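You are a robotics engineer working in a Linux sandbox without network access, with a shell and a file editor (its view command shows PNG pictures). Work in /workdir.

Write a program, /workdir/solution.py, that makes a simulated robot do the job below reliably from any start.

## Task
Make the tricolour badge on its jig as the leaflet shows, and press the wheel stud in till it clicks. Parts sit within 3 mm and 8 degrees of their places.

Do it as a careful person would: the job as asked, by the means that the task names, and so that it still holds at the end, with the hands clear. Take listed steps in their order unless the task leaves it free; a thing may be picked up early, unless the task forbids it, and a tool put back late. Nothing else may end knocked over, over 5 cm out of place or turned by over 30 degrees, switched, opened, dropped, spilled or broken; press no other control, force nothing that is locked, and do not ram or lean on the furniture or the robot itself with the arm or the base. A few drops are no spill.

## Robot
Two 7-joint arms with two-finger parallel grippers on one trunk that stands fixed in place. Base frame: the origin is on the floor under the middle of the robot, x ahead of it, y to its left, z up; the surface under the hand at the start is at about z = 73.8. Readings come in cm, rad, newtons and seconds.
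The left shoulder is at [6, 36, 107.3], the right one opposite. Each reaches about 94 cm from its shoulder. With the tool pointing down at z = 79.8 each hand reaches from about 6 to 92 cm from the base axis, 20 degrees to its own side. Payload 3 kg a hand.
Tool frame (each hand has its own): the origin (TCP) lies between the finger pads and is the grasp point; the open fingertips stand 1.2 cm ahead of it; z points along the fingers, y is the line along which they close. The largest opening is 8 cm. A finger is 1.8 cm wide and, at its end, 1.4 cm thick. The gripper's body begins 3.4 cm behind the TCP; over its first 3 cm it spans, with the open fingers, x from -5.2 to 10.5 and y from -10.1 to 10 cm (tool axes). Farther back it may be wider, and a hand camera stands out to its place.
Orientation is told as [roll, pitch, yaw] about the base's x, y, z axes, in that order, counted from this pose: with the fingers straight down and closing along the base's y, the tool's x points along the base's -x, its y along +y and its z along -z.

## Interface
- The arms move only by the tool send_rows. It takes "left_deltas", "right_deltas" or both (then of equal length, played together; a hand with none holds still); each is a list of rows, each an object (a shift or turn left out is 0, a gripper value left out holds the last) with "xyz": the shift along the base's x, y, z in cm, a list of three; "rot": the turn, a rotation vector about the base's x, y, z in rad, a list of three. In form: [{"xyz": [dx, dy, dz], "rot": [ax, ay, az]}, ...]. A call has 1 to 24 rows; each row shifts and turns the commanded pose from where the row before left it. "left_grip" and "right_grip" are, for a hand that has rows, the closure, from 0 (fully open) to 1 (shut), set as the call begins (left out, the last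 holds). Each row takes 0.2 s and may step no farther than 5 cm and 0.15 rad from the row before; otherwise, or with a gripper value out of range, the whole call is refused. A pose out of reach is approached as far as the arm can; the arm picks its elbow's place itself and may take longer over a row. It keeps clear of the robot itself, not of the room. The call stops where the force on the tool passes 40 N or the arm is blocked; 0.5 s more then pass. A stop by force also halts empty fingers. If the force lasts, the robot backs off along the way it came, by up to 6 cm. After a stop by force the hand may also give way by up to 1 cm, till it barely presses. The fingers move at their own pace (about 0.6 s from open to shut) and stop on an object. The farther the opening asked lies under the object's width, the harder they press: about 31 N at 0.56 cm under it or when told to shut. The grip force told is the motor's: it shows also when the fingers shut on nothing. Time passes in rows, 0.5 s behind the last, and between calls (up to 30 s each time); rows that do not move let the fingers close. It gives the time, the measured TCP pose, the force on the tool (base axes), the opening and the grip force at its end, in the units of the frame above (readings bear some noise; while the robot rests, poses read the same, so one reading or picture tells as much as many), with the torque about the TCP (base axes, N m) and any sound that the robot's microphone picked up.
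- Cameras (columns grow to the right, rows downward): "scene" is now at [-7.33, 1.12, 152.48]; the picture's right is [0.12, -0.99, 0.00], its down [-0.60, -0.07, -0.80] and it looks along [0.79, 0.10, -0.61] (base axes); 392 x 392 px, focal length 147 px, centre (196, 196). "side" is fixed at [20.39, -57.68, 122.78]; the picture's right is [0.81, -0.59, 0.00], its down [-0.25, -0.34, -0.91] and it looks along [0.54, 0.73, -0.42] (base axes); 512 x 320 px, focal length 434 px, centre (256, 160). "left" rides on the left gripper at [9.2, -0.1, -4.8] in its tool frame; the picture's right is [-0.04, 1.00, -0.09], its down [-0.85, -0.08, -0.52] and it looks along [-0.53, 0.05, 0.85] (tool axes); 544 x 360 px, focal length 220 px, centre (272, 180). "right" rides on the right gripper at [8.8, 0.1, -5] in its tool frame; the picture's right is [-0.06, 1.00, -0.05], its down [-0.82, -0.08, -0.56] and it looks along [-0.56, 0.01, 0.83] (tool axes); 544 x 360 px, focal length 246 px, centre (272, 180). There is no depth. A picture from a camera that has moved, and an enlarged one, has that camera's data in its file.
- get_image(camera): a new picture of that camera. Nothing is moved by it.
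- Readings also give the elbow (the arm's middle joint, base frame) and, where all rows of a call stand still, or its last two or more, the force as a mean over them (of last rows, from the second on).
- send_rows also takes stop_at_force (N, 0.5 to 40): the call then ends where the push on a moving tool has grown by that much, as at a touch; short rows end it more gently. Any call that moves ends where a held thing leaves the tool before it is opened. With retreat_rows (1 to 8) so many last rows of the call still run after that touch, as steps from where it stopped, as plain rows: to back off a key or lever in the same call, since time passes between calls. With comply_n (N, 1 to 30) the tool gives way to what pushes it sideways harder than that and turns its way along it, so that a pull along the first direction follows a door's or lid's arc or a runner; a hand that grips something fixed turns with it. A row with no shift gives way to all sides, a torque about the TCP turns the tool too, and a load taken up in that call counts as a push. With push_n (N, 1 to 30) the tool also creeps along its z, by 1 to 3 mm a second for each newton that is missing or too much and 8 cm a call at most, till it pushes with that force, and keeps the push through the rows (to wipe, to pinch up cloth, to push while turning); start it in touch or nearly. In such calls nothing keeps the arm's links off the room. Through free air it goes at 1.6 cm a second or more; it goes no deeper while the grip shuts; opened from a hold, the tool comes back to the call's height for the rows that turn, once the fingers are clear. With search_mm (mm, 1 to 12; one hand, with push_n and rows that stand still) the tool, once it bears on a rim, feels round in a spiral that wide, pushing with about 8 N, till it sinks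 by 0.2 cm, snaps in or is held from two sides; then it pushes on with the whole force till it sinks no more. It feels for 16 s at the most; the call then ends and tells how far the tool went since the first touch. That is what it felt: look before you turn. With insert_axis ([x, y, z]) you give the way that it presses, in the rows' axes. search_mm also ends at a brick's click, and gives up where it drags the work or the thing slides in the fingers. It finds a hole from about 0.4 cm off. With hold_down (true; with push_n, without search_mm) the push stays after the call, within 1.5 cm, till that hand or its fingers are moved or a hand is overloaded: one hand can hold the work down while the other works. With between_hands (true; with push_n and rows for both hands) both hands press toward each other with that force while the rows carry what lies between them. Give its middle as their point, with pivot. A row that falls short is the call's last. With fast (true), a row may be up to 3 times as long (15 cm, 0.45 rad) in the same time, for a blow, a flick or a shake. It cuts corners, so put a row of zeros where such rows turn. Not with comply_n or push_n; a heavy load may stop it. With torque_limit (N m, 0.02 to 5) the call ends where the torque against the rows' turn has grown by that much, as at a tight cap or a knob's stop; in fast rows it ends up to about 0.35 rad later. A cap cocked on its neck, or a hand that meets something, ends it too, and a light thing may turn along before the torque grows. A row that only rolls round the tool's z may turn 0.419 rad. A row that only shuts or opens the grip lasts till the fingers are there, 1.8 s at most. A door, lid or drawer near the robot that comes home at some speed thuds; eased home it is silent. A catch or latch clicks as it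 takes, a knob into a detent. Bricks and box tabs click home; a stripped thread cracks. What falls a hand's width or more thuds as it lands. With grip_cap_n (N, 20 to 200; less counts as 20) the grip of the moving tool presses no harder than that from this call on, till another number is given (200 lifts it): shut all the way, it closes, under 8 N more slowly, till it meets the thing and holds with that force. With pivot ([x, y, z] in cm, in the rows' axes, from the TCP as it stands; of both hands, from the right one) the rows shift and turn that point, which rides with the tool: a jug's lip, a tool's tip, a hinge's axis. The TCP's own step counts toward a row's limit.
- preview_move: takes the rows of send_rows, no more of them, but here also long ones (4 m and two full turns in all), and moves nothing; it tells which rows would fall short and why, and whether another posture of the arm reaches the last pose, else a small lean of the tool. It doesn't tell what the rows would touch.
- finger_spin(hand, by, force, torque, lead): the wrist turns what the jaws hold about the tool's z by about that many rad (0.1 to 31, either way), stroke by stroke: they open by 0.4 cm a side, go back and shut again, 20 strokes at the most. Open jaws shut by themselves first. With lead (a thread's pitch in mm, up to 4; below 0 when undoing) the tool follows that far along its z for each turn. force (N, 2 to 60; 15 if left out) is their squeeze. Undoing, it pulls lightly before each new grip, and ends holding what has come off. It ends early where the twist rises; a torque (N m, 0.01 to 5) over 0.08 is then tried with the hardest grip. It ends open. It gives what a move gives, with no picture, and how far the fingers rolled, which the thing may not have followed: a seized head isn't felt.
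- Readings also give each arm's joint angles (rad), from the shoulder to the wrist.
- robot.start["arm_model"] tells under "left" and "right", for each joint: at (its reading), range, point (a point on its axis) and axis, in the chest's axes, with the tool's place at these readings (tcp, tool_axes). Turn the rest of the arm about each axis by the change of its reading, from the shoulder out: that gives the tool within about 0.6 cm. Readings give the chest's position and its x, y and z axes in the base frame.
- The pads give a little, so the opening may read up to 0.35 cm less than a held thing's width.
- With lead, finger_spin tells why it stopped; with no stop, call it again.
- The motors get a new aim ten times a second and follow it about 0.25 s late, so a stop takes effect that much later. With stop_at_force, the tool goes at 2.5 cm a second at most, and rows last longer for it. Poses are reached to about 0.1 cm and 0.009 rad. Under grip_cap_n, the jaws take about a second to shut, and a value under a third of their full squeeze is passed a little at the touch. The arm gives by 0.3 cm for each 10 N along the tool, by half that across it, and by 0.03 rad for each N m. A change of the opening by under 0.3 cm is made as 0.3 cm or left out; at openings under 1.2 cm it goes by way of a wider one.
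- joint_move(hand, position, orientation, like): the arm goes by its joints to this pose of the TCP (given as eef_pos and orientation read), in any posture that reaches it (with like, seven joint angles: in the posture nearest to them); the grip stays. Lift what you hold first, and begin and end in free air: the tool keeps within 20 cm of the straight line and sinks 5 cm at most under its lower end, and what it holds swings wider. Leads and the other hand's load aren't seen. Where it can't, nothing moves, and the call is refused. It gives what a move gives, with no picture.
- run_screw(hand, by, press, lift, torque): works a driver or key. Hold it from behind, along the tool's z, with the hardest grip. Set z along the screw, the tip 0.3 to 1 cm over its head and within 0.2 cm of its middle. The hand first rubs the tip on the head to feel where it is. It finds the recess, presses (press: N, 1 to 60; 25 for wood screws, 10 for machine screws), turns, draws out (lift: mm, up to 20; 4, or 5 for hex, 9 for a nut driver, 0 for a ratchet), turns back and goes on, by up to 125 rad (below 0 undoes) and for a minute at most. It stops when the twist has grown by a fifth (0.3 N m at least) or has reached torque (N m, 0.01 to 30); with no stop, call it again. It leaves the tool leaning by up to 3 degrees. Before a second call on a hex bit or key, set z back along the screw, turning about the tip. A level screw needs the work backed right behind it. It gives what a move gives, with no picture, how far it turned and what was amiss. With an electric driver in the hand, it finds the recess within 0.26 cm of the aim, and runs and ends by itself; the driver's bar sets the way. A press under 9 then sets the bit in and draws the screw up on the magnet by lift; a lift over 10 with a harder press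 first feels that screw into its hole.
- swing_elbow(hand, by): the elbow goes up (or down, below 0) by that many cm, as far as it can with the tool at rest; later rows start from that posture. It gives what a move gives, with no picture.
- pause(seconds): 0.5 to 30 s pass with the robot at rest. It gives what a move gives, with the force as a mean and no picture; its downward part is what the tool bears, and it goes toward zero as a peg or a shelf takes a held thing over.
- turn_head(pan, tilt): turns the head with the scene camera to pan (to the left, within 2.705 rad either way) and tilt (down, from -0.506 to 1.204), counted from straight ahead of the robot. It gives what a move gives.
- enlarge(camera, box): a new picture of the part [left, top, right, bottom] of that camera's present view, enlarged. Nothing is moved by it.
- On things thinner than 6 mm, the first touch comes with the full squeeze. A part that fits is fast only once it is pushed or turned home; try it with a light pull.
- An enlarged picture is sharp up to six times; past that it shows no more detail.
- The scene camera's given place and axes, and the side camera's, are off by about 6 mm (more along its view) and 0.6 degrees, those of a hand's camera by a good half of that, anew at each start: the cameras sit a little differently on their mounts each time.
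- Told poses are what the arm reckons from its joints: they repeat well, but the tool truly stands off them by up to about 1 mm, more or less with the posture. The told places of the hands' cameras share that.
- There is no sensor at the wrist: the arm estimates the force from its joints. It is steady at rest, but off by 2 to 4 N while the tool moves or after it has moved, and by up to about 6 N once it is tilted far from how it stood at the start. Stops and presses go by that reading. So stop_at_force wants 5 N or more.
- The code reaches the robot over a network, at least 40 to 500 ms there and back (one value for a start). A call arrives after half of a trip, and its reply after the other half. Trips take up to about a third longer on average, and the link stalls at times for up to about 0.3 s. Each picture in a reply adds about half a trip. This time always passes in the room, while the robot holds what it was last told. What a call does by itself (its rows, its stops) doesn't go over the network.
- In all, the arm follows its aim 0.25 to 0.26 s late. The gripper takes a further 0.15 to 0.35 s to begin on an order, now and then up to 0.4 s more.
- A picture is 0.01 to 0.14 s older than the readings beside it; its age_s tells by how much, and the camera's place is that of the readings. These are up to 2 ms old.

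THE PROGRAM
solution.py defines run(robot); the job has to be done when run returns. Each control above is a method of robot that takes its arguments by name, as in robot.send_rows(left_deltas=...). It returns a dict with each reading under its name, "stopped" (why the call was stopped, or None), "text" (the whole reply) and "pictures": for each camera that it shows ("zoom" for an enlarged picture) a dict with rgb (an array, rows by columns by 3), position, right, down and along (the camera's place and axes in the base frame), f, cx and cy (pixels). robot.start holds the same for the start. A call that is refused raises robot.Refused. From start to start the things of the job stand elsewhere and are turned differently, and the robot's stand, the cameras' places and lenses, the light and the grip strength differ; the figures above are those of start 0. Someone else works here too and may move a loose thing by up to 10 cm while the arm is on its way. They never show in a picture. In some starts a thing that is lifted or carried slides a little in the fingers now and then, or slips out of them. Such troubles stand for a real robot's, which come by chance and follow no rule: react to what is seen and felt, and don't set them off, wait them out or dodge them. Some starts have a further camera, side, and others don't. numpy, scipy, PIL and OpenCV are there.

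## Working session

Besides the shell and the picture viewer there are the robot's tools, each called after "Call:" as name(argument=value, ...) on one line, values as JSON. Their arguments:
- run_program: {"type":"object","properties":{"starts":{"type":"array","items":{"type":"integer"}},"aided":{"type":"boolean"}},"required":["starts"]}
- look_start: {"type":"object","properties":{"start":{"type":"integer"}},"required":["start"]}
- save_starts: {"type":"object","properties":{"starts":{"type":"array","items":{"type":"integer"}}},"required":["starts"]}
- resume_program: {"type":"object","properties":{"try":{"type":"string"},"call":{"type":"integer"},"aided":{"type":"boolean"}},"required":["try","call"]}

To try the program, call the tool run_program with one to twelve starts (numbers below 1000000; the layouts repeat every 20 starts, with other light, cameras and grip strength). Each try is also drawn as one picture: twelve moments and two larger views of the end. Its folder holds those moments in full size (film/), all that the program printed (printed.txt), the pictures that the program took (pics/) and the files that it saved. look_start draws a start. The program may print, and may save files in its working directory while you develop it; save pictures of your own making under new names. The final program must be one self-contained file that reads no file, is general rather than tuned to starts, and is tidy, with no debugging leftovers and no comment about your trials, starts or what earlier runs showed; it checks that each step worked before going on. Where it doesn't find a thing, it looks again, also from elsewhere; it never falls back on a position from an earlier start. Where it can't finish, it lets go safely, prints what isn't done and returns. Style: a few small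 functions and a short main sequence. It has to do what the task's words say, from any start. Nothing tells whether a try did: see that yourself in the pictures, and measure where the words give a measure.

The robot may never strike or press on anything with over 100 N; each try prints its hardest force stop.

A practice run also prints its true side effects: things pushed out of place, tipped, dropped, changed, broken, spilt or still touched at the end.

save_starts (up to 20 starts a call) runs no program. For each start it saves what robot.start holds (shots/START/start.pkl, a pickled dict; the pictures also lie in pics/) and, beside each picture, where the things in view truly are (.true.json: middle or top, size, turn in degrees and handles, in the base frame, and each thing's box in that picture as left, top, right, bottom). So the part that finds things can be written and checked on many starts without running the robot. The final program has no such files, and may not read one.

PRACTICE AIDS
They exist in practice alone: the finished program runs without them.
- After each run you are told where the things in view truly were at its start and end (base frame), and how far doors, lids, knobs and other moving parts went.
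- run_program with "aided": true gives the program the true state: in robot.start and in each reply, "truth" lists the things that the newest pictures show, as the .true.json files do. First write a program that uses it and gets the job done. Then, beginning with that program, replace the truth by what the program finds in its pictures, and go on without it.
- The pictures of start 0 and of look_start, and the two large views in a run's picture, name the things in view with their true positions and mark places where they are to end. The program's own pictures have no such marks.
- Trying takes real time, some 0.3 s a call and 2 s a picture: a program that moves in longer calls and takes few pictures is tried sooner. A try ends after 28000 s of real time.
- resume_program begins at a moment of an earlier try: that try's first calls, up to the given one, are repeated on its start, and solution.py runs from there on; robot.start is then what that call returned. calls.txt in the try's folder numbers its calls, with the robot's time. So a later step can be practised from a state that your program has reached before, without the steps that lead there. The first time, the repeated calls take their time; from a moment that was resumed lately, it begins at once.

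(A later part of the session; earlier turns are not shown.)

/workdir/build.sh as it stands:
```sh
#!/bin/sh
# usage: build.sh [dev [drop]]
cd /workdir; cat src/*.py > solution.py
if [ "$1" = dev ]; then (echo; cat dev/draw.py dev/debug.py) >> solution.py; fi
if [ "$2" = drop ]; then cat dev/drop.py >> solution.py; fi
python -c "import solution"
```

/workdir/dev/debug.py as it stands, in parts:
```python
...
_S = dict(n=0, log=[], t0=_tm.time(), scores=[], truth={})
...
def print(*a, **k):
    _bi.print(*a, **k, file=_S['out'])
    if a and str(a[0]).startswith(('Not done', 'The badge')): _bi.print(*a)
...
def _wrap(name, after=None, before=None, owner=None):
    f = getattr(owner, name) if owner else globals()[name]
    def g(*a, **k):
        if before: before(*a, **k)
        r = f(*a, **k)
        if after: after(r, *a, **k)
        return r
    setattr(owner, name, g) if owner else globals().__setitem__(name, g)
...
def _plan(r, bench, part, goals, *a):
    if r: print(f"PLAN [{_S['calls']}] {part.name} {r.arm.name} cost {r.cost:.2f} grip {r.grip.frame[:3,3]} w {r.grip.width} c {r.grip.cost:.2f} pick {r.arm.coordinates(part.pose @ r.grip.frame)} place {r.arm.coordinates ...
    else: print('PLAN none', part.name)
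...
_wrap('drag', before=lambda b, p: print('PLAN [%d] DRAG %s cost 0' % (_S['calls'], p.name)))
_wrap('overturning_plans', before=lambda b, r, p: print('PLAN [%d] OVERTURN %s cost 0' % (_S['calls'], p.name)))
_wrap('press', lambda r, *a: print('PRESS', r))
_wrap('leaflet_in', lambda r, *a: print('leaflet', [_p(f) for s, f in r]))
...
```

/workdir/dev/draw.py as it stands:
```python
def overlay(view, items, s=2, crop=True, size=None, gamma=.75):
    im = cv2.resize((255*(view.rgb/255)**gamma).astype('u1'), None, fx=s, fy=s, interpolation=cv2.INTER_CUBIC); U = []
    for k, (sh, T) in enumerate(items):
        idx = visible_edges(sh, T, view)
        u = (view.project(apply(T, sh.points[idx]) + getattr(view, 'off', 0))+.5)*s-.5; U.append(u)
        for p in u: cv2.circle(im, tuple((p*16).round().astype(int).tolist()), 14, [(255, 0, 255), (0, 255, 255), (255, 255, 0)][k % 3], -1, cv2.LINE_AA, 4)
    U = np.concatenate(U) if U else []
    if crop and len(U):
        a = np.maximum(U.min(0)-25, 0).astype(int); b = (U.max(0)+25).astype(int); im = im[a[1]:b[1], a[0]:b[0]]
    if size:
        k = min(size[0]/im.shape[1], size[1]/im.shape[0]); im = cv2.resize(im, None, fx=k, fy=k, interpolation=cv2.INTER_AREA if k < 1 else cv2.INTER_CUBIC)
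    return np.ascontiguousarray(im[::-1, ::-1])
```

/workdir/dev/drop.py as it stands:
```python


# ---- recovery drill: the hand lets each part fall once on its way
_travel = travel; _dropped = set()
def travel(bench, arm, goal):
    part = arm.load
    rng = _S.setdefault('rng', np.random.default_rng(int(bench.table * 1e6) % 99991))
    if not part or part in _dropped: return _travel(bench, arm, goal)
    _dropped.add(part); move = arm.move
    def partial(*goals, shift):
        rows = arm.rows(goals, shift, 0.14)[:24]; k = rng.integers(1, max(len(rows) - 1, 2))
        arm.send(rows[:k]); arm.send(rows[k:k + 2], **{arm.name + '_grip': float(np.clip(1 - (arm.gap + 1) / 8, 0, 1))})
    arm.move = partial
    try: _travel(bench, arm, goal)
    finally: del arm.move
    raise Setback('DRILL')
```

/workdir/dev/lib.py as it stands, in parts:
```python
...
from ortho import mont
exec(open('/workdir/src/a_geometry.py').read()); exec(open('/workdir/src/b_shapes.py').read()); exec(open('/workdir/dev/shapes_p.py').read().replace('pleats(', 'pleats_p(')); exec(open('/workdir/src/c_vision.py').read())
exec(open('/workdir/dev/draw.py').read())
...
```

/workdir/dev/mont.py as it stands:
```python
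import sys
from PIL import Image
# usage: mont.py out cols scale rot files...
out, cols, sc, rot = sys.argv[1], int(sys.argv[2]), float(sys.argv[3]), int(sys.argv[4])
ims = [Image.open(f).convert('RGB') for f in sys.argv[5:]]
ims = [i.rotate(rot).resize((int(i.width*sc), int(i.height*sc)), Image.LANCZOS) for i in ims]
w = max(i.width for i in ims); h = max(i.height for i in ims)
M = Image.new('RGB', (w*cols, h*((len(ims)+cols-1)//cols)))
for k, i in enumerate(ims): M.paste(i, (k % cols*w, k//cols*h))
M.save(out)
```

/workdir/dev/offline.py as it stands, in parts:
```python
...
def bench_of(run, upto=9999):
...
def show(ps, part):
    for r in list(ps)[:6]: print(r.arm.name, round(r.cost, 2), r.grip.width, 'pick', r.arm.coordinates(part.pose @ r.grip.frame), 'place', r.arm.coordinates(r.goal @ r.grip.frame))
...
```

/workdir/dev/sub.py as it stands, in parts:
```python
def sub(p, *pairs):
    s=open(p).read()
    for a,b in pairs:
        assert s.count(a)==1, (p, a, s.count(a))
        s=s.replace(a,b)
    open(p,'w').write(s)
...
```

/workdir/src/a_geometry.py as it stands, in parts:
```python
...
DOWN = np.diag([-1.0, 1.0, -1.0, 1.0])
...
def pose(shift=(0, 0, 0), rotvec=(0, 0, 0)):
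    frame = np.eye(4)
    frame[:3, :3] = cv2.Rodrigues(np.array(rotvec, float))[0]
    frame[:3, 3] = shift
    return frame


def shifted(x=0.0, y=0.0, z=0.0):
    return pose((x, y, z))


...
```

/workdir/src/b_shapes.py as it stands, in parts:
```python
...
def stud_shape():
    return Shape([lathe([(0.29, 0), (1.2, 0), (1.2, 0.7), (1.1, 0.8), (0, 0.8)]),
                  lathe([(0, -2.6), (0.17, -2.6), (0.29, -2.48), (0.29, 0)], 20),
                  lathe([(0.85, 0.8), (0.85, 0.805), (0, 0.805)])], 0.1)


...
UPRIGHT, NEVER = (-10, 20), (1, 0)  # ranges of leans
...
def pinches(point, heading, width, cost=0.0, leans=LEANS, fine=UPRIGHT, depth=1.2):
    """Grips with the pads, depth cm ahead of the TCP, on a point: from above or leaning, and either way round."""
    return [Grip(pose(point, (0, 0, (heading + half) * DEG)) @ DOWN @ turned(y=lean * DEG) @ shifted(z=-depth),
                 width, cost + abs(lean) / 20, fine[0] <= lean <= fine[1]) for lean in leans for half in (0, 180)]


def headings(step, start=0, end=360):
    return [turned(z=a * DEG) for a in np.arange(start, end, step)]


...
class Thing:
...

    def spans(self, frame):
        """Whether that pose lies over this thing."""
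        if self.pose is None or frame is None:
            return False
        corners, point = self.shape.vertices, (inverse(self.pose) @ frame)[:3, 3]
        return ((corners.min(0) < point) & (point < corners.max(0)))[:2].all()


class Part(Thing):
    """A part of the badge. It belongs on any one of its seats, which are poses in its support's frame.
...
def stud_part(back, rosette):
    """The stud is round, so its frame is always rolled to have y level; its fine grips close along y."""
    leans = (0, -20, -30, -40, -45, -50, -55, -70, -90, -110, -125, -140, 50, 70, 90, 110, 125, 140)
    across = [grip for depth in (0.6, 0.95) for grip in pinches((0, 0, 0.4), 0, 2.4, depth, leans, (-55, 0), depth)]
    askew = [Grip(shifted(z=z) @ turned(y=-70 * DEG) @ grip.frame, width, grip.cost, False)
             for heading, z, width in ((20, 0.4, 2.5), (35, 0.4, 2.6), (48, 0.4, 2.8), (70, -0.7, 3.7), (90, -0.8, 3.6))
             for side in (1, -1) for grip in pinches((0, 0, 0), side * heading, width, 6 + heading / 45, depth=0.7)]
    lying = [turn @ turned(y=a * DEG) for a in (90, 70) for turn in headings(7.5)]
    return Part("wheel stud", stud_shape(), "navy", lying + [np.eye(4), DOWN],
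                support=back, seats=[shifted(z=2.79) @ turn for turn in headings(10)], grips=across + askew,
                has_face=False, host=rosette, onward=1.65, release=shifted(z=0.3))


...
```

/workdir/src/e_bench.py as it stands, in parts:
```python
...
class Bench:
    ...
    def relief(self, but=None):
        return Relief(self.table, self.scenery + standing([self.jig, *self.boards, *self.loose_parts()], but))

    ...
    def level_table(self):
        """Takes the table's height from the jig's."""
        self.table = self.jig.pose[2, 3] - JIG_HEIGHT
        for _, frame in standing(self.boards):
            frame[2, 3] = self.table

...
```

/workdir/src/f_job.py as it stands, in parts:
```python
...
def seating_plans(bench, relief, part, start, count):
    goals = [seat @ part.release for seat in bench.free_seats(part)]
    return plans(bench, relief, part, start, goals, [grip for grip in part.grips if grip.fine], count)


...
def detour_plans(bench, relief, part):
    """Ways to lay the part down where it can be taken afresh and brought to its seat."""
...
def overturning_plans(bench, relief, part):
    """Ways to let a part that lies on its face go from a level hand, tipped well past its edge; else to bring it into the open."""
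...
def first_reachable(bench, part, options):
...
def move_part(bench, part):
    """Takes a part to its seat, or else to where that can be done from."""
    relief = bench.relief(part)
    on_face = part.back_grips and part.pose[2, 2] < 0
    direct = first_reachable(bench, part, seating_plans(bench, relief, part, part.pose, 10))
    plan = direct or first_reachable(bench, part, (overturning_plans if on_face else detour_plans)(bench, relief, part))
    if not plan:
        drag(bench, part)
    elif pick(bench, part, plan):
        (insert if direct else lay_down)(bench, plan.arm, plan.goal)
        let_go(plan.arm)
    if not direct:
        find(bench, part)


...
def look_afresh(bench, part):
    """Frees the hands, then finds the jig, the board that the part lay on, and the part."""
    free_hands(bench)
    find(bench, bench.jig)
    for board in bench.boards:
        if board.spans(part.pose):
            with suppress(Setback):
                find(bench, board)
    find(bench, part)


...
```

Call:
run_program(starts=[23,24,26,27,28,29])

```text
start 23: the program ran to its end; ended at 1238 s after 649 calls; force stops 0; side effects: none; picture: runs/022_start23/film.png
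truly, at the start (base frame, cm): badge back middle [75.9, 8.9, 75.8], turned 59.0 degrees; badge tail middle [62.9, 13.7, 76.0], turned -99.0 degrees; badge tail middle [63.2, 19.0, 76.0], turned -88.0 degrees; badge tail middle [63.2, 9.2, 76.0], turned -91.0 degrees; pleated fan middle [57.4, -20.5, 76.2], turned -94.0 degrees; pleated fan middle [64.2, -21.0, 76.2], turned -94.0 degrees; pleated fan middle [70.9, -21.5, 76.2], turned -94.0 degrees; large rosette middle [55.1, -33.9, 75.6], turned 35.0 degrees; small rosette middle [69.6, -33.4, 75.6], turned -92.0 degrees; wheel stud middle [75.9, -33.2, 74.9], turned -154.0 degrees; rosette board middle [64.0, -25.8, 75.9], turned -94.0 degrees; tail board middle [67.6, 14.0, 75.0], turned -91.0 degrees; badge jig middle [66.0, -6.6, 76.2], turned -93.0 degrees
truly, at the end (base frame, cm): badge back middle [70.6, -6.9, 77.9], turned -92.0 degrees; badge tail middle [63.7, -3.7, 78.0], turned -106.0 degrees; badge tail middle [63.0, -6.6, 78.0], turned 88.0 degrees; badge tail middle [63.5, -9.7, 78.0], turned -78.0 degrees; pleated fan middle [69.9, -9.0, 78.6], turned 150.0 degrees; pleated fan middle [70.0, -4.8, 78.6], turned 30.0 degrees; pleated fan middle [73.6, -7.0, 78.6], turned -92.0 degrees; large rosette middle [71.1, -7.0, 79.0], turned 37.0 degrees; small rosette middle [71.1, -7.0, 79.7], turned -92.0 degrees; wheel stud middle [99.5, -19.9, 74.9], turned -98.0 degrees; rosette board middle [63.9, -25.8, 75.9], turned -94.0 degrees; white t-shirt middle [68.5, -61.0, 77.9], its own corners (two of the hem, then the upper outer ends) [[68.7, -54.8, 74.6], [68.9, -61.2, 74.6], [58.9, -64.6, 74.6], [76.4, -56.4, 74.6]], the middle of its top edge [67.8, -70.1, 74.8], 19% lying open
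Not done: the wheel stud isn't in its place.

start 24: the program ran to its end; ended at 1001 s after 595 calls; force stops 0; side effects: none; picture: runs/022_start24/film.png
truly, at the start (base frame, cm): badge back middle [75.9, 34.5, 76.5], turned 42.0 degrees; badge tail middle [61.9, 25.2, 76.8], turned -83.0 degrees; badge tail middle [64.3, 35.1, 76.8], turned -105.0 degrees; badge tail middle [63.0, 29.6, 76.8], turned -109.0 degrees; pleated fan middle [62.4, -8.4, 77.0], turned -74.0 degrees; pleated fan middle [68.9, -6.5, 77.0], turned -74.0 degrees; pleated fan middle [75.5, -4.7, 77.0], turned -74.0 degrees; large rosette middle [58.9, -20.2, 75.5], turned 84.0 degrees; small rosette middle [70.1, -17.7, 76.4], turned -23.0 degrees; wheel stud middle [80.3, -19.6, 76.0], turned 162.0 degrees; tail board middle [67.3, 29.3, 75.7], turned -100.0 degrees; rosette board middle [70.4, -11.1, 76.7], turned -74.0 degrees; badge jig middle [67.3, 8.7, 77.0], turned -83.0 degrees; flag middle [73.1, 62.9, 76.7], its own corners [[70.8, 55.1, 75.3], [67.1, 64.6, 74.9], [67.2, 71.1, 74.9], [82.9, 60.1, 75.0]], 36% lying open
truly, at the end (base frame, cm): badge back middle [71.7, 9.2, 78.7], turned -83.0 degrees; badge tail middle [64.5, 11.4, 78.7], turned -98.0 degrees; badge tail middle [64.3, 8.3, 78.7], turned -83.0 degrees; badge tail middle [65.3, 5.4, 78.7], turned -69.0 degrees; pleated fan middle [70.9, 11.2, 79.4], turned 34.0 degrees; pleated fan middle [74.7, 9.6, 79.4], turned -83.0 degrees; pleated fan middle [71.4, 7.1, 79.4], turned 159.0 degrees; large rosette middle [72.3, 9.3, 79.8], turned 84.0 degrees; small rosette middle [72.4, 9.3, 80.5], turned -9.0 degrees; wheel stud middle [72.4, 9.3, 80.3], turned -104.0 degrees; tail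 board middle [67.3, 29.3, 75.7], turned -100.0 degrees; white t-shirt middle [76.7, -46.3, 78.7], its own corners (two of the hem, then the upper outer ends) [[76.3, -40.1, 75.4], [77.1, -46.4, 75.4], [67.6, -50.8, 75.3], [84.2, -41.0, 75.3]], the middle of its top edge [76.9, -55.4, 75.6], 19% lying open
The badge is made and its stud has clicked in.

start 26: the program ran to its end; ended at 1788 s after 760 calls; force stops 0; side effects: none; picture: runs/022_start26/film.png
truly, at the start (base frame, cm): badge back middle [74.8, 22.0, 76.5], turned 77.0 degrees; badge tail middle [63.6, 16.1, 76.5], turned -78.0 degrees; badge tail middle [65.1, 11.6, 76.5], turned 85.0 degrees; badge tail middle [62.3, 21.3, 76.5], turned 105.0 degrees; pleated fan middle [64.1, -17.5, 76.7], turned -102.0 degrees; pleated fan middle [70.7, -18.9, 76.7], turned -137.0 degrees; pleated fan middle [77.4, -20.2, 76.7], turned -102.0 degrees; large rosette middle [76.7, -34.0, 76.0], turned -167.0 degrees; small rosette middle [65.7, -26.0, 76.2], turned 165.0 degrees; wheel stud middle [82.2, -20.2, 75.7], turned 37.0 degrees; rosette board middle [69.9, -23.6, 76.4], turned -102.0 degrees; tail board middle [67.9, 17.0, 75.4], turned -78.0 degrees; badge jig middle [69.0, -4.1, 76.7], turned -107.0 degrees; flag middle [74.5, 50.4, 76.4], its own corners [[72.2, 42.7, 75.0], [68.5, 52.1, 74.6], [68.5, 58.6, 74.6], [84.3, 47.8, 74.7]], 36% lying open; white t-shirt middle [79.3, -58.7, 78.4], its own corners (two of the hem, then the upper outer ends) [[78.8, -52.5, 75.1], [79.7, -58.8, 75.1], [70.2, -63.3, 75.0], [86.7, -53.3, 75.0]], the middle of its top edge [79.6, -67.8, 75.3], 19% lying open; laundry tray middle [78.7, -58.7, 77.3], turned -86.0 degrees
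truly, at the end (base frame, cm): badge back middle [73.1, -5.3, 78.3], turned -105.0 degrees; badge tail middle [67.2, -0.6, 78.4], turned -120.0 degrees; badge tail middle [65.8, -3.3, 78.4], turned -106.0 degrees; badge tail middle [65.7, -6.4, 78.4], turned -92.0 degrees; pleated fan middle [73.1, -3.2, 79.1], turned 16.0 degrees; pleated fan middle [76.0, -6.1, 79.1], turned -108.0 degrees; pleated fan middle [72.0, -7.2, 79.1], turned 133.0 degrees; large rosette middle [73.7, -5.4, 79.5], turned -169.0 degrees; small rosette middle [73.7, -5.4, 80.2], turned 165.0 degrees; wheel stud middle [75.3, 4.4, 75.3], turned -166.0 degrees; rosette board middle [69.9, -23.6, 76.4], turned -102.0 degrees; flag middle [74.5, 50.4, 76.4], its own corners [[72.2, 42.7, 75.0], [68.5, 52.1, 74.6], [68.5, 58.6, 74.6], [84.3, 47.8, 74.7]], 36% lying open
Not done: the wheel stud isn't in its place.

start 27: the program ran to its end; ended at 1247 s after 680 calls; force stops 0; side effects: none; picture: runs/022_start27/film.png
truly, at the start (base frame, cm): badge back middle [74.2, 24.4, 75.0], turned 96.0 degrees; badge tail middle [60.8, 23.9, 75.4], turned 68.0 degrees; badge tail middle [60.2, 19.3, 75.4], turned 64.0 degrees; badge tail middle [59.8, 14.0, 75.4], turned -94.0 degrees; pleated fan middle [49.8, -18.0, 75.6], turned -82.0 degrees; pleated fan middle [56.5, -17.2, 75.6], turned -82.0 degrees; pleated fan middle [63.1, -16.0, 75.6], turned -29.0 degrees; large rosette middle [48.4, -28.0, 75.2], turned 23.0 degrees; small rosette middle [58.5, -30.4, 75.0], turned -145.0 degrees; wheel stud middle [69.5, -26.1, 75.6], turned 24.0 degrees; tail board middle [64.4, 18.5, 74.4], turned -99.0 degrees; rosette board middle [57.3, -21.9, 75.3], turned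 -83.0 degrees; badge jig middle [63.1, -0.2, 75.6], turned -95.0 degrees; white t-shirt middle [60.8, -57.0, 77.3], its own corners (two of the hem, then the upper outer ends) [[61.4, -50.8, 74.0], [61.2, -57.2, 74.0], [51.0, -59.9, 74.0], [69.0, -53.0, 74.0]], the middle of its top edge [59.5, -66.0, 74.2], 19% lying open; badge leaflet middle [87.8, -13.1, 86.7], turned -91.0 degrees; laundry tray middle [60.2, -56.8, 76.2], turned -96.0 degrees
truly, at the end (base frame, cm): badge back middle [67.7, -0.7, 77.3], turned -95.0 degrees; badge tail middle [61.1, 3.1, 77.4], turned -109.0 degrees; badge tail middle [60.2, 0.1, 77.4], turned -95.0 degrees; badge tail middle [60.6, -3.0, 77.4], turned -81.0 degrees; pleated fan middle [67.0, -2.7, 78.0], turned 145.0 degrees; pleated fan middle [70.8, -1.0, 78.0], turned -96.0 degrees; pleated fan middle [67.4, 1.5, 78.0], turned 24.0 degrees; large rosette middle [68.4, -0.7, 78.4], turned 21.0 degrees; small rosette middle [68.4, -0.7, 79.1], turned -130.0 degrees; wheel stud middle [68.4, -0.7, 78.9], turned 127.0 degrees; white t-shirt middle [60.8, -57.0, 77.3], its own corners (two of the hem, then the upper outer ends) [[61.4, -50.8, 74.0], [61.2, -57.2, 74.0], [51.0, -59.9, 74.0], [69.0, -53.0, 74.0]], the middle of its top edge [59.5, -66.0, 74.2], 19% lying open; rosette board middle [57.3, -21.8, 75.3], turned -82.0 degrees; laundry tray middle [60.2, -56.8, 76.2], turned -96.0 degrees; tail board middle [64.4, 18.5, 74.4], turned -99.0 degrees
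The badge is made and its stud has clicked in.

start 28: the program ran to its end; ended at 692 s after 517 calls; force stops 1, the hardest at 40 N; side effects: none; picture: runs/022_start28/film.png
truly, at the start (base frame, cm): badge back middle [83.3, 22.0, 75.7], turned 93.0 degrees; badge tail middle [63.9, 27.1, 76.9], turned -102.0 degrees; badge tail middle [65.8, 36.2, 76.9], turned -106.0 degrees; badge tail middle [65.2, 31.3, 76.9], turned -98.0 degrees; pleated fan middle [65.6, -5.4, 77.1], turned -105.0 degrees; pleated fan middle [72.1, -7.1, 77.1], turned -105.0 degrees; pleated fan middle [78.7, -8.9, 77.1], turned -105.0 degrees; large rosette middle [61.0, -12.4, 76.6], turned -110.0 degrees; small rosette middle [72.1, -19.1, 76.6], turned -37.0 degrees; wheel stud middle [86.5, -6.6, 75.8], turned -110.0 degrees; rosette board middle [71.1, -11.8, 76.8], turned -105.0 degrees; tail board middle [69.0, 30.3, 75.9], turned -104.0 degrees; badge jig middle [73.4, 10.1, 77.1], turned -105.0 degrees; white t-shirt middle [77.7, -45.4, 78.8], its own corners (two of the hem, then the upper outer ends) [[77.4, -39.2, 75.5], [78.1, -45.5, 75.5], [68.4, -49.7, 75.5], [85.2, -40.2, 75.5]], the middle of its top edge [77.7, -54.5, 75.7], 19% lying open; laundry tray middle [77.1, -45.3, 77.7], turned -88.0 degrees
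truly, at the end (base frame, cm): badge back middle [77.8, 8.8, 78.8], turned -105.0 degrees; badge tail middle [61.2, 20.4, 75.1], turned -95.0 degrees; badge tail middle [70.5, 10.7, 78.9], turned -105.0 degrees; badge tail middle [70.3, 7.7, 78.9], turned -92.0 degrees; pleated fan middle [65.6, -5.4, 77.1], turned -105.0 degrees; pleated fan middle [72.1, -7.1, 77.1], turned -105.0 degrees; pleated fan middle [78.7, -8.9, 77.1], turned -105.0 degrees; large rosette middle [61.0, -12.4, 76.6], turned -110.0 degrees; small rosette middle [72.1, -19.1, 76.6], turned -37.0 degrees; wheel stud middle [86.5, -6.6, 75.8], turned -110.0 degrees; tail board middle [61.5, 29.8, 75.9], turned -99.0 degrees; white t-shirt middle [77.7, -45.4, 78.8], its own corners (two of the hem, then the upper outer ends) [[77.4, -39.2, 75.5], [78.1, -45.5, 75.5], [68.4, -49.7, 75.5], [85.2, -40.2, 75.5]], the middle of its top edge [77.7, -54.5, 75.7], 19% lying open
Not done: the orange tail isn't in its place.

start 29: the program ran to its end; ended at 1775 s after 914 calls; force stops 0; side effects: none; picture: runs/022_start29/film.png
truly, at the start (base frame, cm): badge back middle [80.3, 10.7, 75.3], turned 58.0 degrees; badge tail middle [69.9, 17.7, 75.6], turned -95.0 degrees; badge tail middle [69.8, 22.6, 75.6], turned 102.0 degrees; badge tail middle [69.0, 13.2, 75.6], turned 71.0 degrees; pleated fan middle [62.2, -15.1, 75.8], turned -102.0 degrees; pleated fan middle [68.9, -16.4, 75.8], turned -66.0 degrees; pleated fan middle [75.5, -17.9, 75.8], turned -102.0 degrees; large rosette middle [58.7, -30.2, 74.4], turned -122.0 degrees; small rosette middle [68.4, -26.2, 75.6], turned -102.0 degrees; wheel stud middle [75.1, -25.1, 75.7], turned -166.0 degrees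; badge jig middle [69.8, -1.8, 75.8], turned -96.0 degrees; tail board middle [74.2, 17.3, 74.5], turned -95.0 degrees; rosette board middle [68.0, -21.2, 75.5], turned -102.0 degrees
truly, at the end (base frame, cm): badge back middle [74.6, -2.4, 77.5], turned -96.0 degrees; badge tail middle [68.0, 1.3, 77.5], turned -110.0 degrees; badge tail middle [67.1, -1.6, 77.5], turned -96.0 degrees; badge tail middle [67.3, -4.6, 77.5], turned -83.0 degrees; pleated fan middle [73.8, -4.5, 78.2], turned 144.0 degrees; pleated fan middle [74.2, -0.3, 78.2], turned 20.0 degrees; pleated fan middle [77.6, -2.9, 78.2], turned -97.0 degrees; large rosette middle [75.3, -2.5, 78.6], turned -125.0 degrees; small rosette middle [75.3, -2.5, 79.3], turned -95.0 degrees; wheel stud middle [75.2, -2.5, 79.1], turned 63.0 degrees; white t-shirt middle [69.3, -58.1, 77.5], its own corners (two of the hem, then the upper outer ends) [[69.9, -52.0, 74.2], [69.7, -58.3, 74.2], [59.6, -61.1, 74.2], [77.5, -54.1, 74.2]], the middle of its top edge [68.1, -67.1, 74.4], 19% lying open; laundry tray middle [68.7, -58.0, 76.4], turned -96.0 degrees; rosette board middle [68.0, -21.3, 75.5], turned -102.0 degrees
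The badge is made and its stud has clicked in.
```

```bash
cd /workdir && python dev/brief.py 022 'NOTSEAT|!! [^D]|i\(.*i\(|real|Error|PRESS F|DRAG|OVERT|limit' | cut -c1-240
```

```text
== 022_start23
[157] DRAG white tail c0 #51:0.66
[170] DRAG white tail c0 [176]stop #52:0.68
[185] white tail right c1.94 #53:0.63 i(.12,-.02,.36|5,-1|j.49) i(-.14,.01,-.01|6,-0|j.56) S(.06,.14|0,-1|j.5) OK jm
[464] small rosette right c0.30 #159:0.65 !! DRILL #160:0.56 #161:0.51 NOTSEATED
[510] wheel stud right c4.44 #178:0.61 !! DRILL #179:0.58 #180NONE(wheel stud 0.07) jm #181NONE(wheel stud 0.13) !! the wheel stud is nowhere to be seen #182:0.58 #183NONE(wheel stud 0.06) #184NONE(wheel stud 0.15) !! the wheel stud is nowh
real 1260 cpu 292
== 022_start24
[338] fan left c0.96 #114:0.66 i(.03,.01,.14|0,-0|j.45) S(.07,.01|1,-0|j.51) OK #125:0.36 #127NONE(fan 0.15) #128:0.32 S(.98,-.05|36,-34|j.52) NOTSEATED
real 1055 cpu 193
== 022_start26
[93] green tail right c2.10 #32:0.63 !! DRILL #33:0.56 #34:0.57 NOTSEATED
[114] green tail left c0.62 #35:0.7 NOTSEATED
[119] green tail right c1.97 #36:0.65 NOTSEATED
[420] large rosette right c0.32 #139:0.67 i(-.02,.06,.10|0,-0|j.63) S(.27,.01|0,-4|j.54) NOTSEATED
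[514] wheel stud right c6.17 #180NONE(wheel stud 0.15) !! it isn't where it was #181:0.53 #182NONE(wheel stud 0.24) #183:0.62
[548] DRAG wheel stud c0 #188NONE(wheel stud 0.22) #189:0.7
[560] DRAG wheel stud c0 #190NONE(wheel stud 0.23) #191:0.7
[572] DRAG wheel stud c0 #192NONE(wheel stud 0.25) #193:0.69
[584] DRAG wheel stud c0 #194:0.55
[595] DRAG wheel stud c0 #195:0.57
[606] DRAG wheel stud c0 #196:0.52
[619] DRAG wheel stud c0 #197:0.71
[630] DRAG wheel stud c0 #198NONE(wheel stud 0.25) #199:0.7
[642] DRAG wheel stud c0 #200:0.55
[653] DRAG wheel stud c0 #201:0.46
[664] DRAG wheel stud c0 #202:0.56
[677] DRAG wheel stud c0 #203:0.59
[690] DRAG wheel stud c0 #204:0.48
[704] DRAG wheel stud c0 [711]stop #205:0.47
[715] DRAG wheel stud c0 #206:0.51
[726] DRAG wheel stud c0 #207:0.54
[737] DRAG wheel stud c0 #208:0.59
[748] DRAG wheel stud c0 #209:0.47
real 1782 cpu 392
== 022_start27
[371] OVERTURN fan c0
[371] DRAG fan c0 #116:0.53
[384] OVERTURN fan c0
[384] DRAG fan c0 #117:0.5
[395] OVERTURN fan c0
[395] DRAG fan c0 #118:0.52
[406] OVERTURN fan c0
[427] fan right c0.70 #122:0.6 [444]stop i(.03,.01,.53|0,-0|j.48) [451]stop i(-.09,.05,.47|0,-0|j.55) [458]stop i(.07,-.02,.43|0,-0|j.56) i(-.11,-.11,.10|0,-0|j.57) S(.12,.00|0,1|j.42) OK S(.08,-.02|1,-1|j.45) OK S(.07,-.03|1,-1|j.44) OK
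[481] large rosette right c0.31 #153:0.68 [489]the held thing left the tool; the commanded pose i !! the held thing left the tool; the comman !! DRILL #154:0.51 #155NONE(large rosette 0.02) #156:0.63
[597] wheel stud right c4.77 #192:0.71 [603]stop !! the fingers met something #193:0.51 #194:0.58
real 1260 cpu 246
== 022_start28
[195] DRAG orange tail c0 #63:0.59
[207] orange tail left c3.18 #64:0.78 [212]stop !! the fingers met something #65:0.58 #66:0.65
[220] DRAG orange tail c0 [225]stop #67:0.58 pv pv
[247] DRAG orange tail c0 #71:0.77 pv
[260] orange tail left c2.30 #72:0.8 [265]stop !! the fingers met something [266]the force on the tool passed its limit at 40 N (th #73:0.58 #74:0.75 pv pv pv pv
[278] orange tail left c3.90 #75:0.81 [283]stop !! the fingers met something #76:0.57 #77:0.75 pv pv pv pv
[296] orange tail left c4.00 #78:0.81 [302]stop !! the fingers met something #79:0.57 #80:0.77 pv pv pv pv pv
[507] orange tail left c13.50 #111:0.81 [513]stop !! the fingers met something
real 602 cpu 65
repeats [2, 11]
== 022_start29
[72] back right c0.73 #20:0.55 i(-.01,.04,.36|6,0|j.72) [96]stop i(.04,.02,.44|6,-0|j.73) i(-.09,-.05,.22|3,0|j.73) S(.08,-.00|0,-0|j.74) OK pv pv
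[197] white tail right c0.49 #58:0.72 [206]the held thing left the tool; the commanded pose i !! the held thing left the tool; the comman #59:0.57 jm #60NONE(white tail 0.29) #61:0.68
[264] DRAG orange tail c0 #76:0.75
[275] DRAG orange tail c0 #77:0.75
[288] DRAG orange tail c0 #78:0.73
[467] DRAG fan c0 #135:0.58
[497] fan left c1.49 #138:0.65 i(.02,-.04,.10|0,-0|j.45) S(.07,.00|1,-0|j.5) OK S(.06,-.00|1,-1|j.51) OK #153NONE(fan 0.24) #154NONE(fan 0.22) !! it isn't where it was put #155:0.45 #156:0.56 #157NONE(fan 0.22) #160NONE(fan 0.21) S(.79,.00|
[537] DRAG fan c0 #163:0.64 NOTSEATED
[548] DRAG fan c0 #164:0.58 NOTSEATED
[560] fan right c4.99 #165:0.66 #166:0.62 NOTSEATED
[640] large rosette right c0.67 #193:0.69 i(.07,.02,.34|3,-1|j.52) i(-.06,.10,.06|0,-0|j.51) S(.03,.00|0,-0|j.5) OK
[692] small rosette right c0.64 #211:0.64 #215:0.44 #218:0.44 i(-.19,-.09,.15|0,-0|j.48h.52) #221NONE(small rosette 0.21) #222NONE(small rosette 0.21) !! it isn't where it was put #223:0.48 #224NONE(small rosette 0.26) #225:0.7
[722] OVERTURN small rosette c0
[787] DRAG wheel stud c0 #248:0.53
[798] DRAG wheel stud c0 jm #249:0.56
[811] DRAG wheel stud c0 #250:0.58
[823] DRAG wheel stud c0 #251:0.58
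[835] DRAG wheel stud c0 #252:0.59
[846] DRAG wheel stud c0 #253:0.56
[857] DRAG wheel stud c0 #254:0.71
real 1829 cpu 265
```

```bash
cd /workdir && awk '/PLAN \[514\]/,/PLAN \[584\]/' runs/022_start26/log.txt | cut -c1-190 | grep -v 'feel error' | grep -E '#|PLAN|push_n.*stop' | head -40; python dev/mont.py /tmp/m.png 3 0.55 0 runs/022_start26/o{179,183,187,189,195,209}.jpg runs/022_start29/o{247,252}.jpg runs/022_start23/o066.jpg
```

```text
PLAN [514] wheel stud right cost 6.17 grip [-0.6  0.   0.4] w 2.4 c 5.10 pick [ 83.28 -20.17  76.66  -0.     0.     0.08] place [50.19  0.65 76.37 -0.    0.    0.52] real 1068
  #180 move_part/pick wheel stud: [0.08 0.15] NONE [ 81.14 -19.41  75.78] tilt 75.5 yaw 81.9 d [-1.75  0.79 -0.28]
  #181 look_afresh/find jig: [0.53] [74.04 -5.73 78.08] tilt 0.1 yaw -16.8 d [0.02 0.01 0.11]
  #182 look_afresh/find wheel stud: [0.14 0.18 0.24] NONE [ 78.83 -21.38  78.17] tilt 60.8 yaw 48.5 d [-4.06 -1.18  2.12]
  #183 look_afresh/find wheel stud: [0.12 0.62] [ 84.87 -11.05  75.59] tilt 70.2 yaw -164.5 d [ 0.86  0.28 -1.19]
PLAN [527] wheel stud right cost 3.94 grip [-0.67  0.    1.07] w 2.4 c 3.20 pick [ 84.09 -11.14  76.58   0.05  -0.44   3.26] place [74.18 -6.39 82.24  0.77  0.18  1.8 ] real 1116
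  #184 move_part/pick wheel stud: [0.71] [ 84.69 -11.09  75.64] tilt 69.4 yaw -176.6 d [-0.18 -0.04  0.05]
  #185 look_afresh/find jig: [0.53] [74.03 -5.7  78.06] tilt 0.1 yaw -16.8 d [-0.01  0.03 -0.03]
  #186 look_afresh/find wheel stud: [0.16 0.17 0.25] NONE [78.93 -6.48 88.5 ] tilt 57.8v yaw 32.7 d [-1.13  2.27  2.19]
  #187 look_afresh/find wheel stud: [0.1  0.71] [82.57 -9.42 75.36] tilt 1.0v yaw 179.1 d [ 0.82  0.23 -1.42]
PLAN none wheel stud
PLAN none wheel stud
PLAN [548] DRAG wheel stud cost 0
     [555] t=1180.9 right 9 rows {'push_n': 5, 'stop_at_force': 14} -> [81.76 -5.71 78.72] F [0.6, 1.3, 0.0] gap 0.0  
  #188 move_part/find wheel stud: [0.17 0.22 0.21] NONE [80.8  -5.67 72.96] tilt 82.2v yaw 67.3 d [-1.41 -0.24 -1.98]
  #189 move_part/find wheel stud: [0.32 0.7 ] [ 82.73 -10.01  75.31] tilt 0.9v yaw 179.0 d [ 0.79 -0.23 -1.46]
PLAN none wheel stud
PLAN none wheel stud
PLAN [560] DRAG wheel stud cost 0
     [567] t=1228.4 right 9 rows {'push_n': 5, 'stop_at_force': 14} -> [82.02 -6.32 78.71] F [0.7, 1.0, 0.0] gap 0.0  
  #190 move_part/find wheel stud: [0.19 0.23 0.21] NONE [78.78 -5.43 77.04] tilt 85.0v yaw 75.2 d [-3.69  0.6   2.11]
  #191 move_part/find wheel stud: [0.32 0.7 ] [ 82.71 -10.28  75.38] tilt 0.9v yaw 179.5 d [ 0.78 -0.25 -1.4 ]
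PLAN none wheel stud
PLAN none wheel stud
PLAN [572] DRAG wheel stud cost 0
     [579] t=1271.7 right 9 rows {'push_n': 5, 'stop_at_force': 14} -> [82.05 -6.55 78.52] F [-0.6, -0.5, -0.7] gap 0.0  
  #192 move_part/find wheel stud: [0.14 0.24 0.25] NONE [ 82.65 -10.13  75.2 ] tilt 36.3 yaw -11.7 d [ 0.15 -3.87  0.46]
  #193 move_part/find wheel stud: [0.08 0.69] [ 82.81 -10.34  75.29] tilt 0.9v yaw -178.7 d [ 0.81  0.07 -1.49]
PLAN none wheel stud
PLAN none wheel stud
PLAN [584] DRAG wheel stud cost 0
```

View /tmp/m.png

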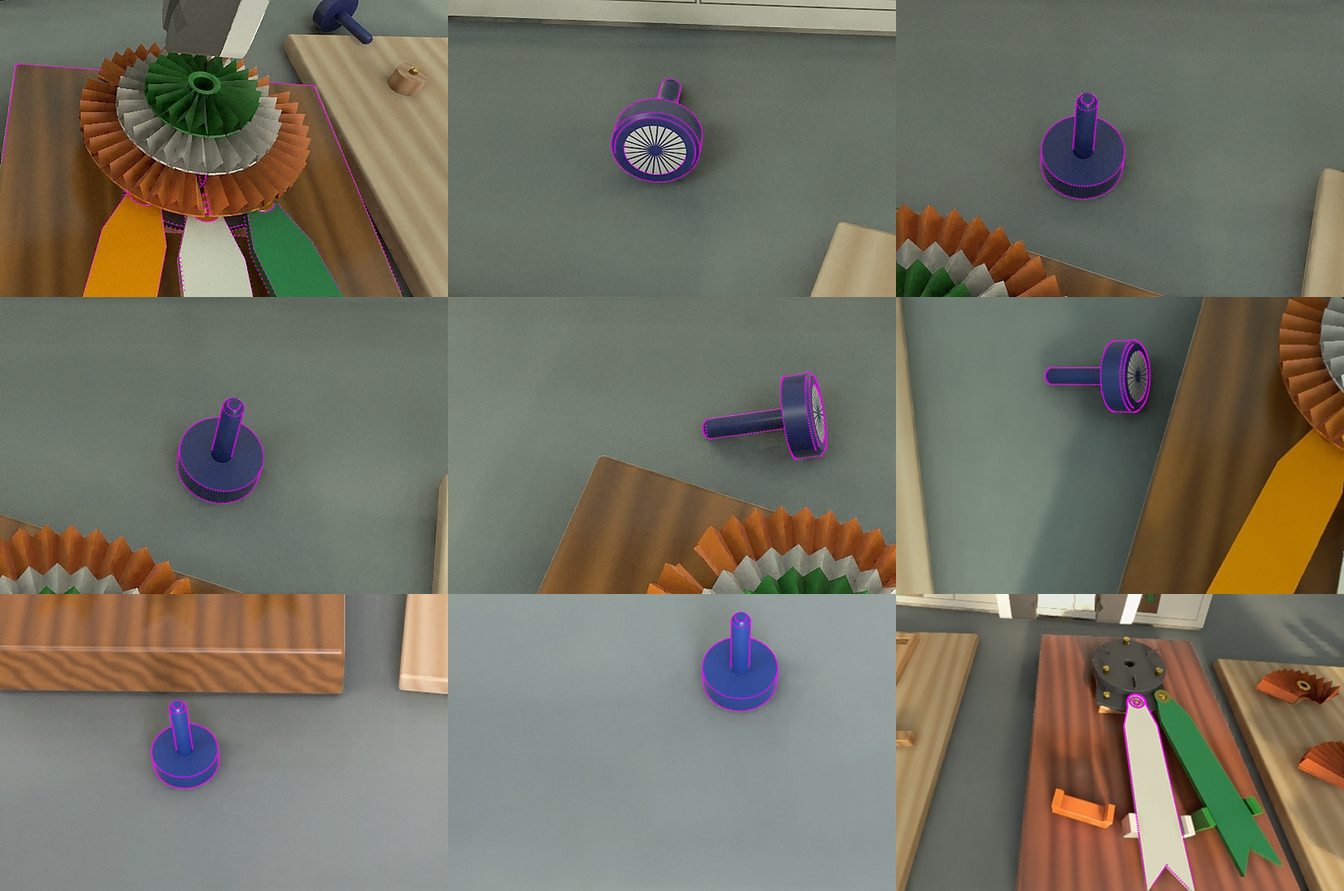

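```bash
cd /workdir && cat > /tmp/e.py <<'EOF'
exec(open('dev/sub.py').read())
sub('src/b_shapes.py',
('''    return Part("wheel stud", stud_shape(), "navy", lying + [np.eye(4), DOWN],
                support=back, seats=[shifted(z=2.79) @ turn for turn in headings(10)], grips=across + askew,
                has_face=False, host=rosette, onward=1.65, release=shifted(z=0.3))
''','''    stud = Part("wheel stud", stud_shape(), "navy", lying + [np.eye(4), DOWN],
                support=back, seats=[shifted(z=2.79) @ turn for turn in headings(10)], grips=across + askew,
                has_face=False, host=rosette, onward=1.65, release=shifted(z=0.3))
    stud.back_grips = [grip._replace(frame=DOWN @ grip.frame) for heading in range(0, 180, 15)
                       for grip in pinches((0, 0, 1.5), heading, 0.58, fine=NEVER)]
    return stud
'''))
sub('src/f_job.py',
('''    on_face = part.back_grips and part.pose[2, 2] < 0
    direct = first_reachable(bench, part, seating_plans(bench, relief, part, part.pose, 10))
    plan = direct or first_reachable(bench, part, (overturning_plans if on_face else detour_plans)(bench, relief, part))
''','''    direct = first_reachable(bench, part, seating_plans(bench, relief, part, part.pose, 10))
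    indirect = itertools.chain(detour_plans(bench, relief, part), overturning_plans(bench, relief, part))
    plan = direct or first_reachable(bench, part, indirect)
'''),
('''finds the jig, the board that the part lay on, and the part."""''', '''finds the jig, the boards near the part, and the part."""'''),
("        if board.spans(part.pose):\n", "        if board.spans(part.pose, margin=12):\n"))
sub('src/b_shapes.py',
('''    def spans(self, frame):
        """Whether that pose lies over this thing."""''','''    def spans(self, frame, margin=0.0):
        """Whether that pose lies over this thing or its margin."""'''),
("((corners.min(0) < point) & (point < corners.max(0)))", "((corners.min(0) - margin < point) & (point < corners.max(0) + margin))"))
sub('dev/debug.py', ("""_wrap('overturning_plans', before=lambda b, r, p: print('PLAN [%d] OVERTURN %s cost 0' % (_S['calls'], p.name)))\n""", ""),
 ("""{part.name} {r.arm.name} cost""", """{'OVERTURN ' * any(r.grip is g for g in part.back_grips)}{part.name} {r.arm.name} cost"""))
EOF
python /tmp/e.py; cat > /tmp/g.py <<'EOF'
exec(open('/workdir/dev/offline.py').read())
for run,n in (('022_start26',187),('022_start26',209),('022_start29',247)):
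    b,L=bench_of(run,n); b.level_table(); p=b.stud; r=b.relief(p); t=time.time()
    print(run, n, len(seating_plans(b,r,p,p.pose,10)), len(list(detour_plans(b,r,p))), time.time()-t); show(list(overturning_plans(b,r,p))[:2],p); print(time.time()-t)
EOF
python /tmp/g.py
```

```text
022_start26 187 0 0 0.4970989227294922
right 1.98 0.58 pick [82.44 -9.96 77.93  0.46 -0.09  1.42] place [49.09 -0.   80.76 -1.36 -0.79  2.09]
right 2.48 0.58 pick [82.58 -9.96 77.93  0.47  0.03  1.68] place [49.09 -0.   80.76 -1.36 -0.79  2.09]
0.6135623455047607
022_start26 209 0 18 0.8287522792816162
0.9377450942993164
022_start29 247 0 0 0.7416272163391113
left 2.68 0.58 pick [56.58 -0.76 77.16 -0.67  0.06 -1.67] place [49.97  0.   79.77  1.36 -0.79 -2.09]
right 1.78 0.58 pick [56.44 -2.17 77.22  0.58 -0.06  1.47] place [49.97  0.   79.77 -1.36 -0.79  2.09]
1.0508887767791748
```

```bash
cd /workdir && ./build.sh dev && cp -r src dev/src_v4
```

```text
(no output)
```

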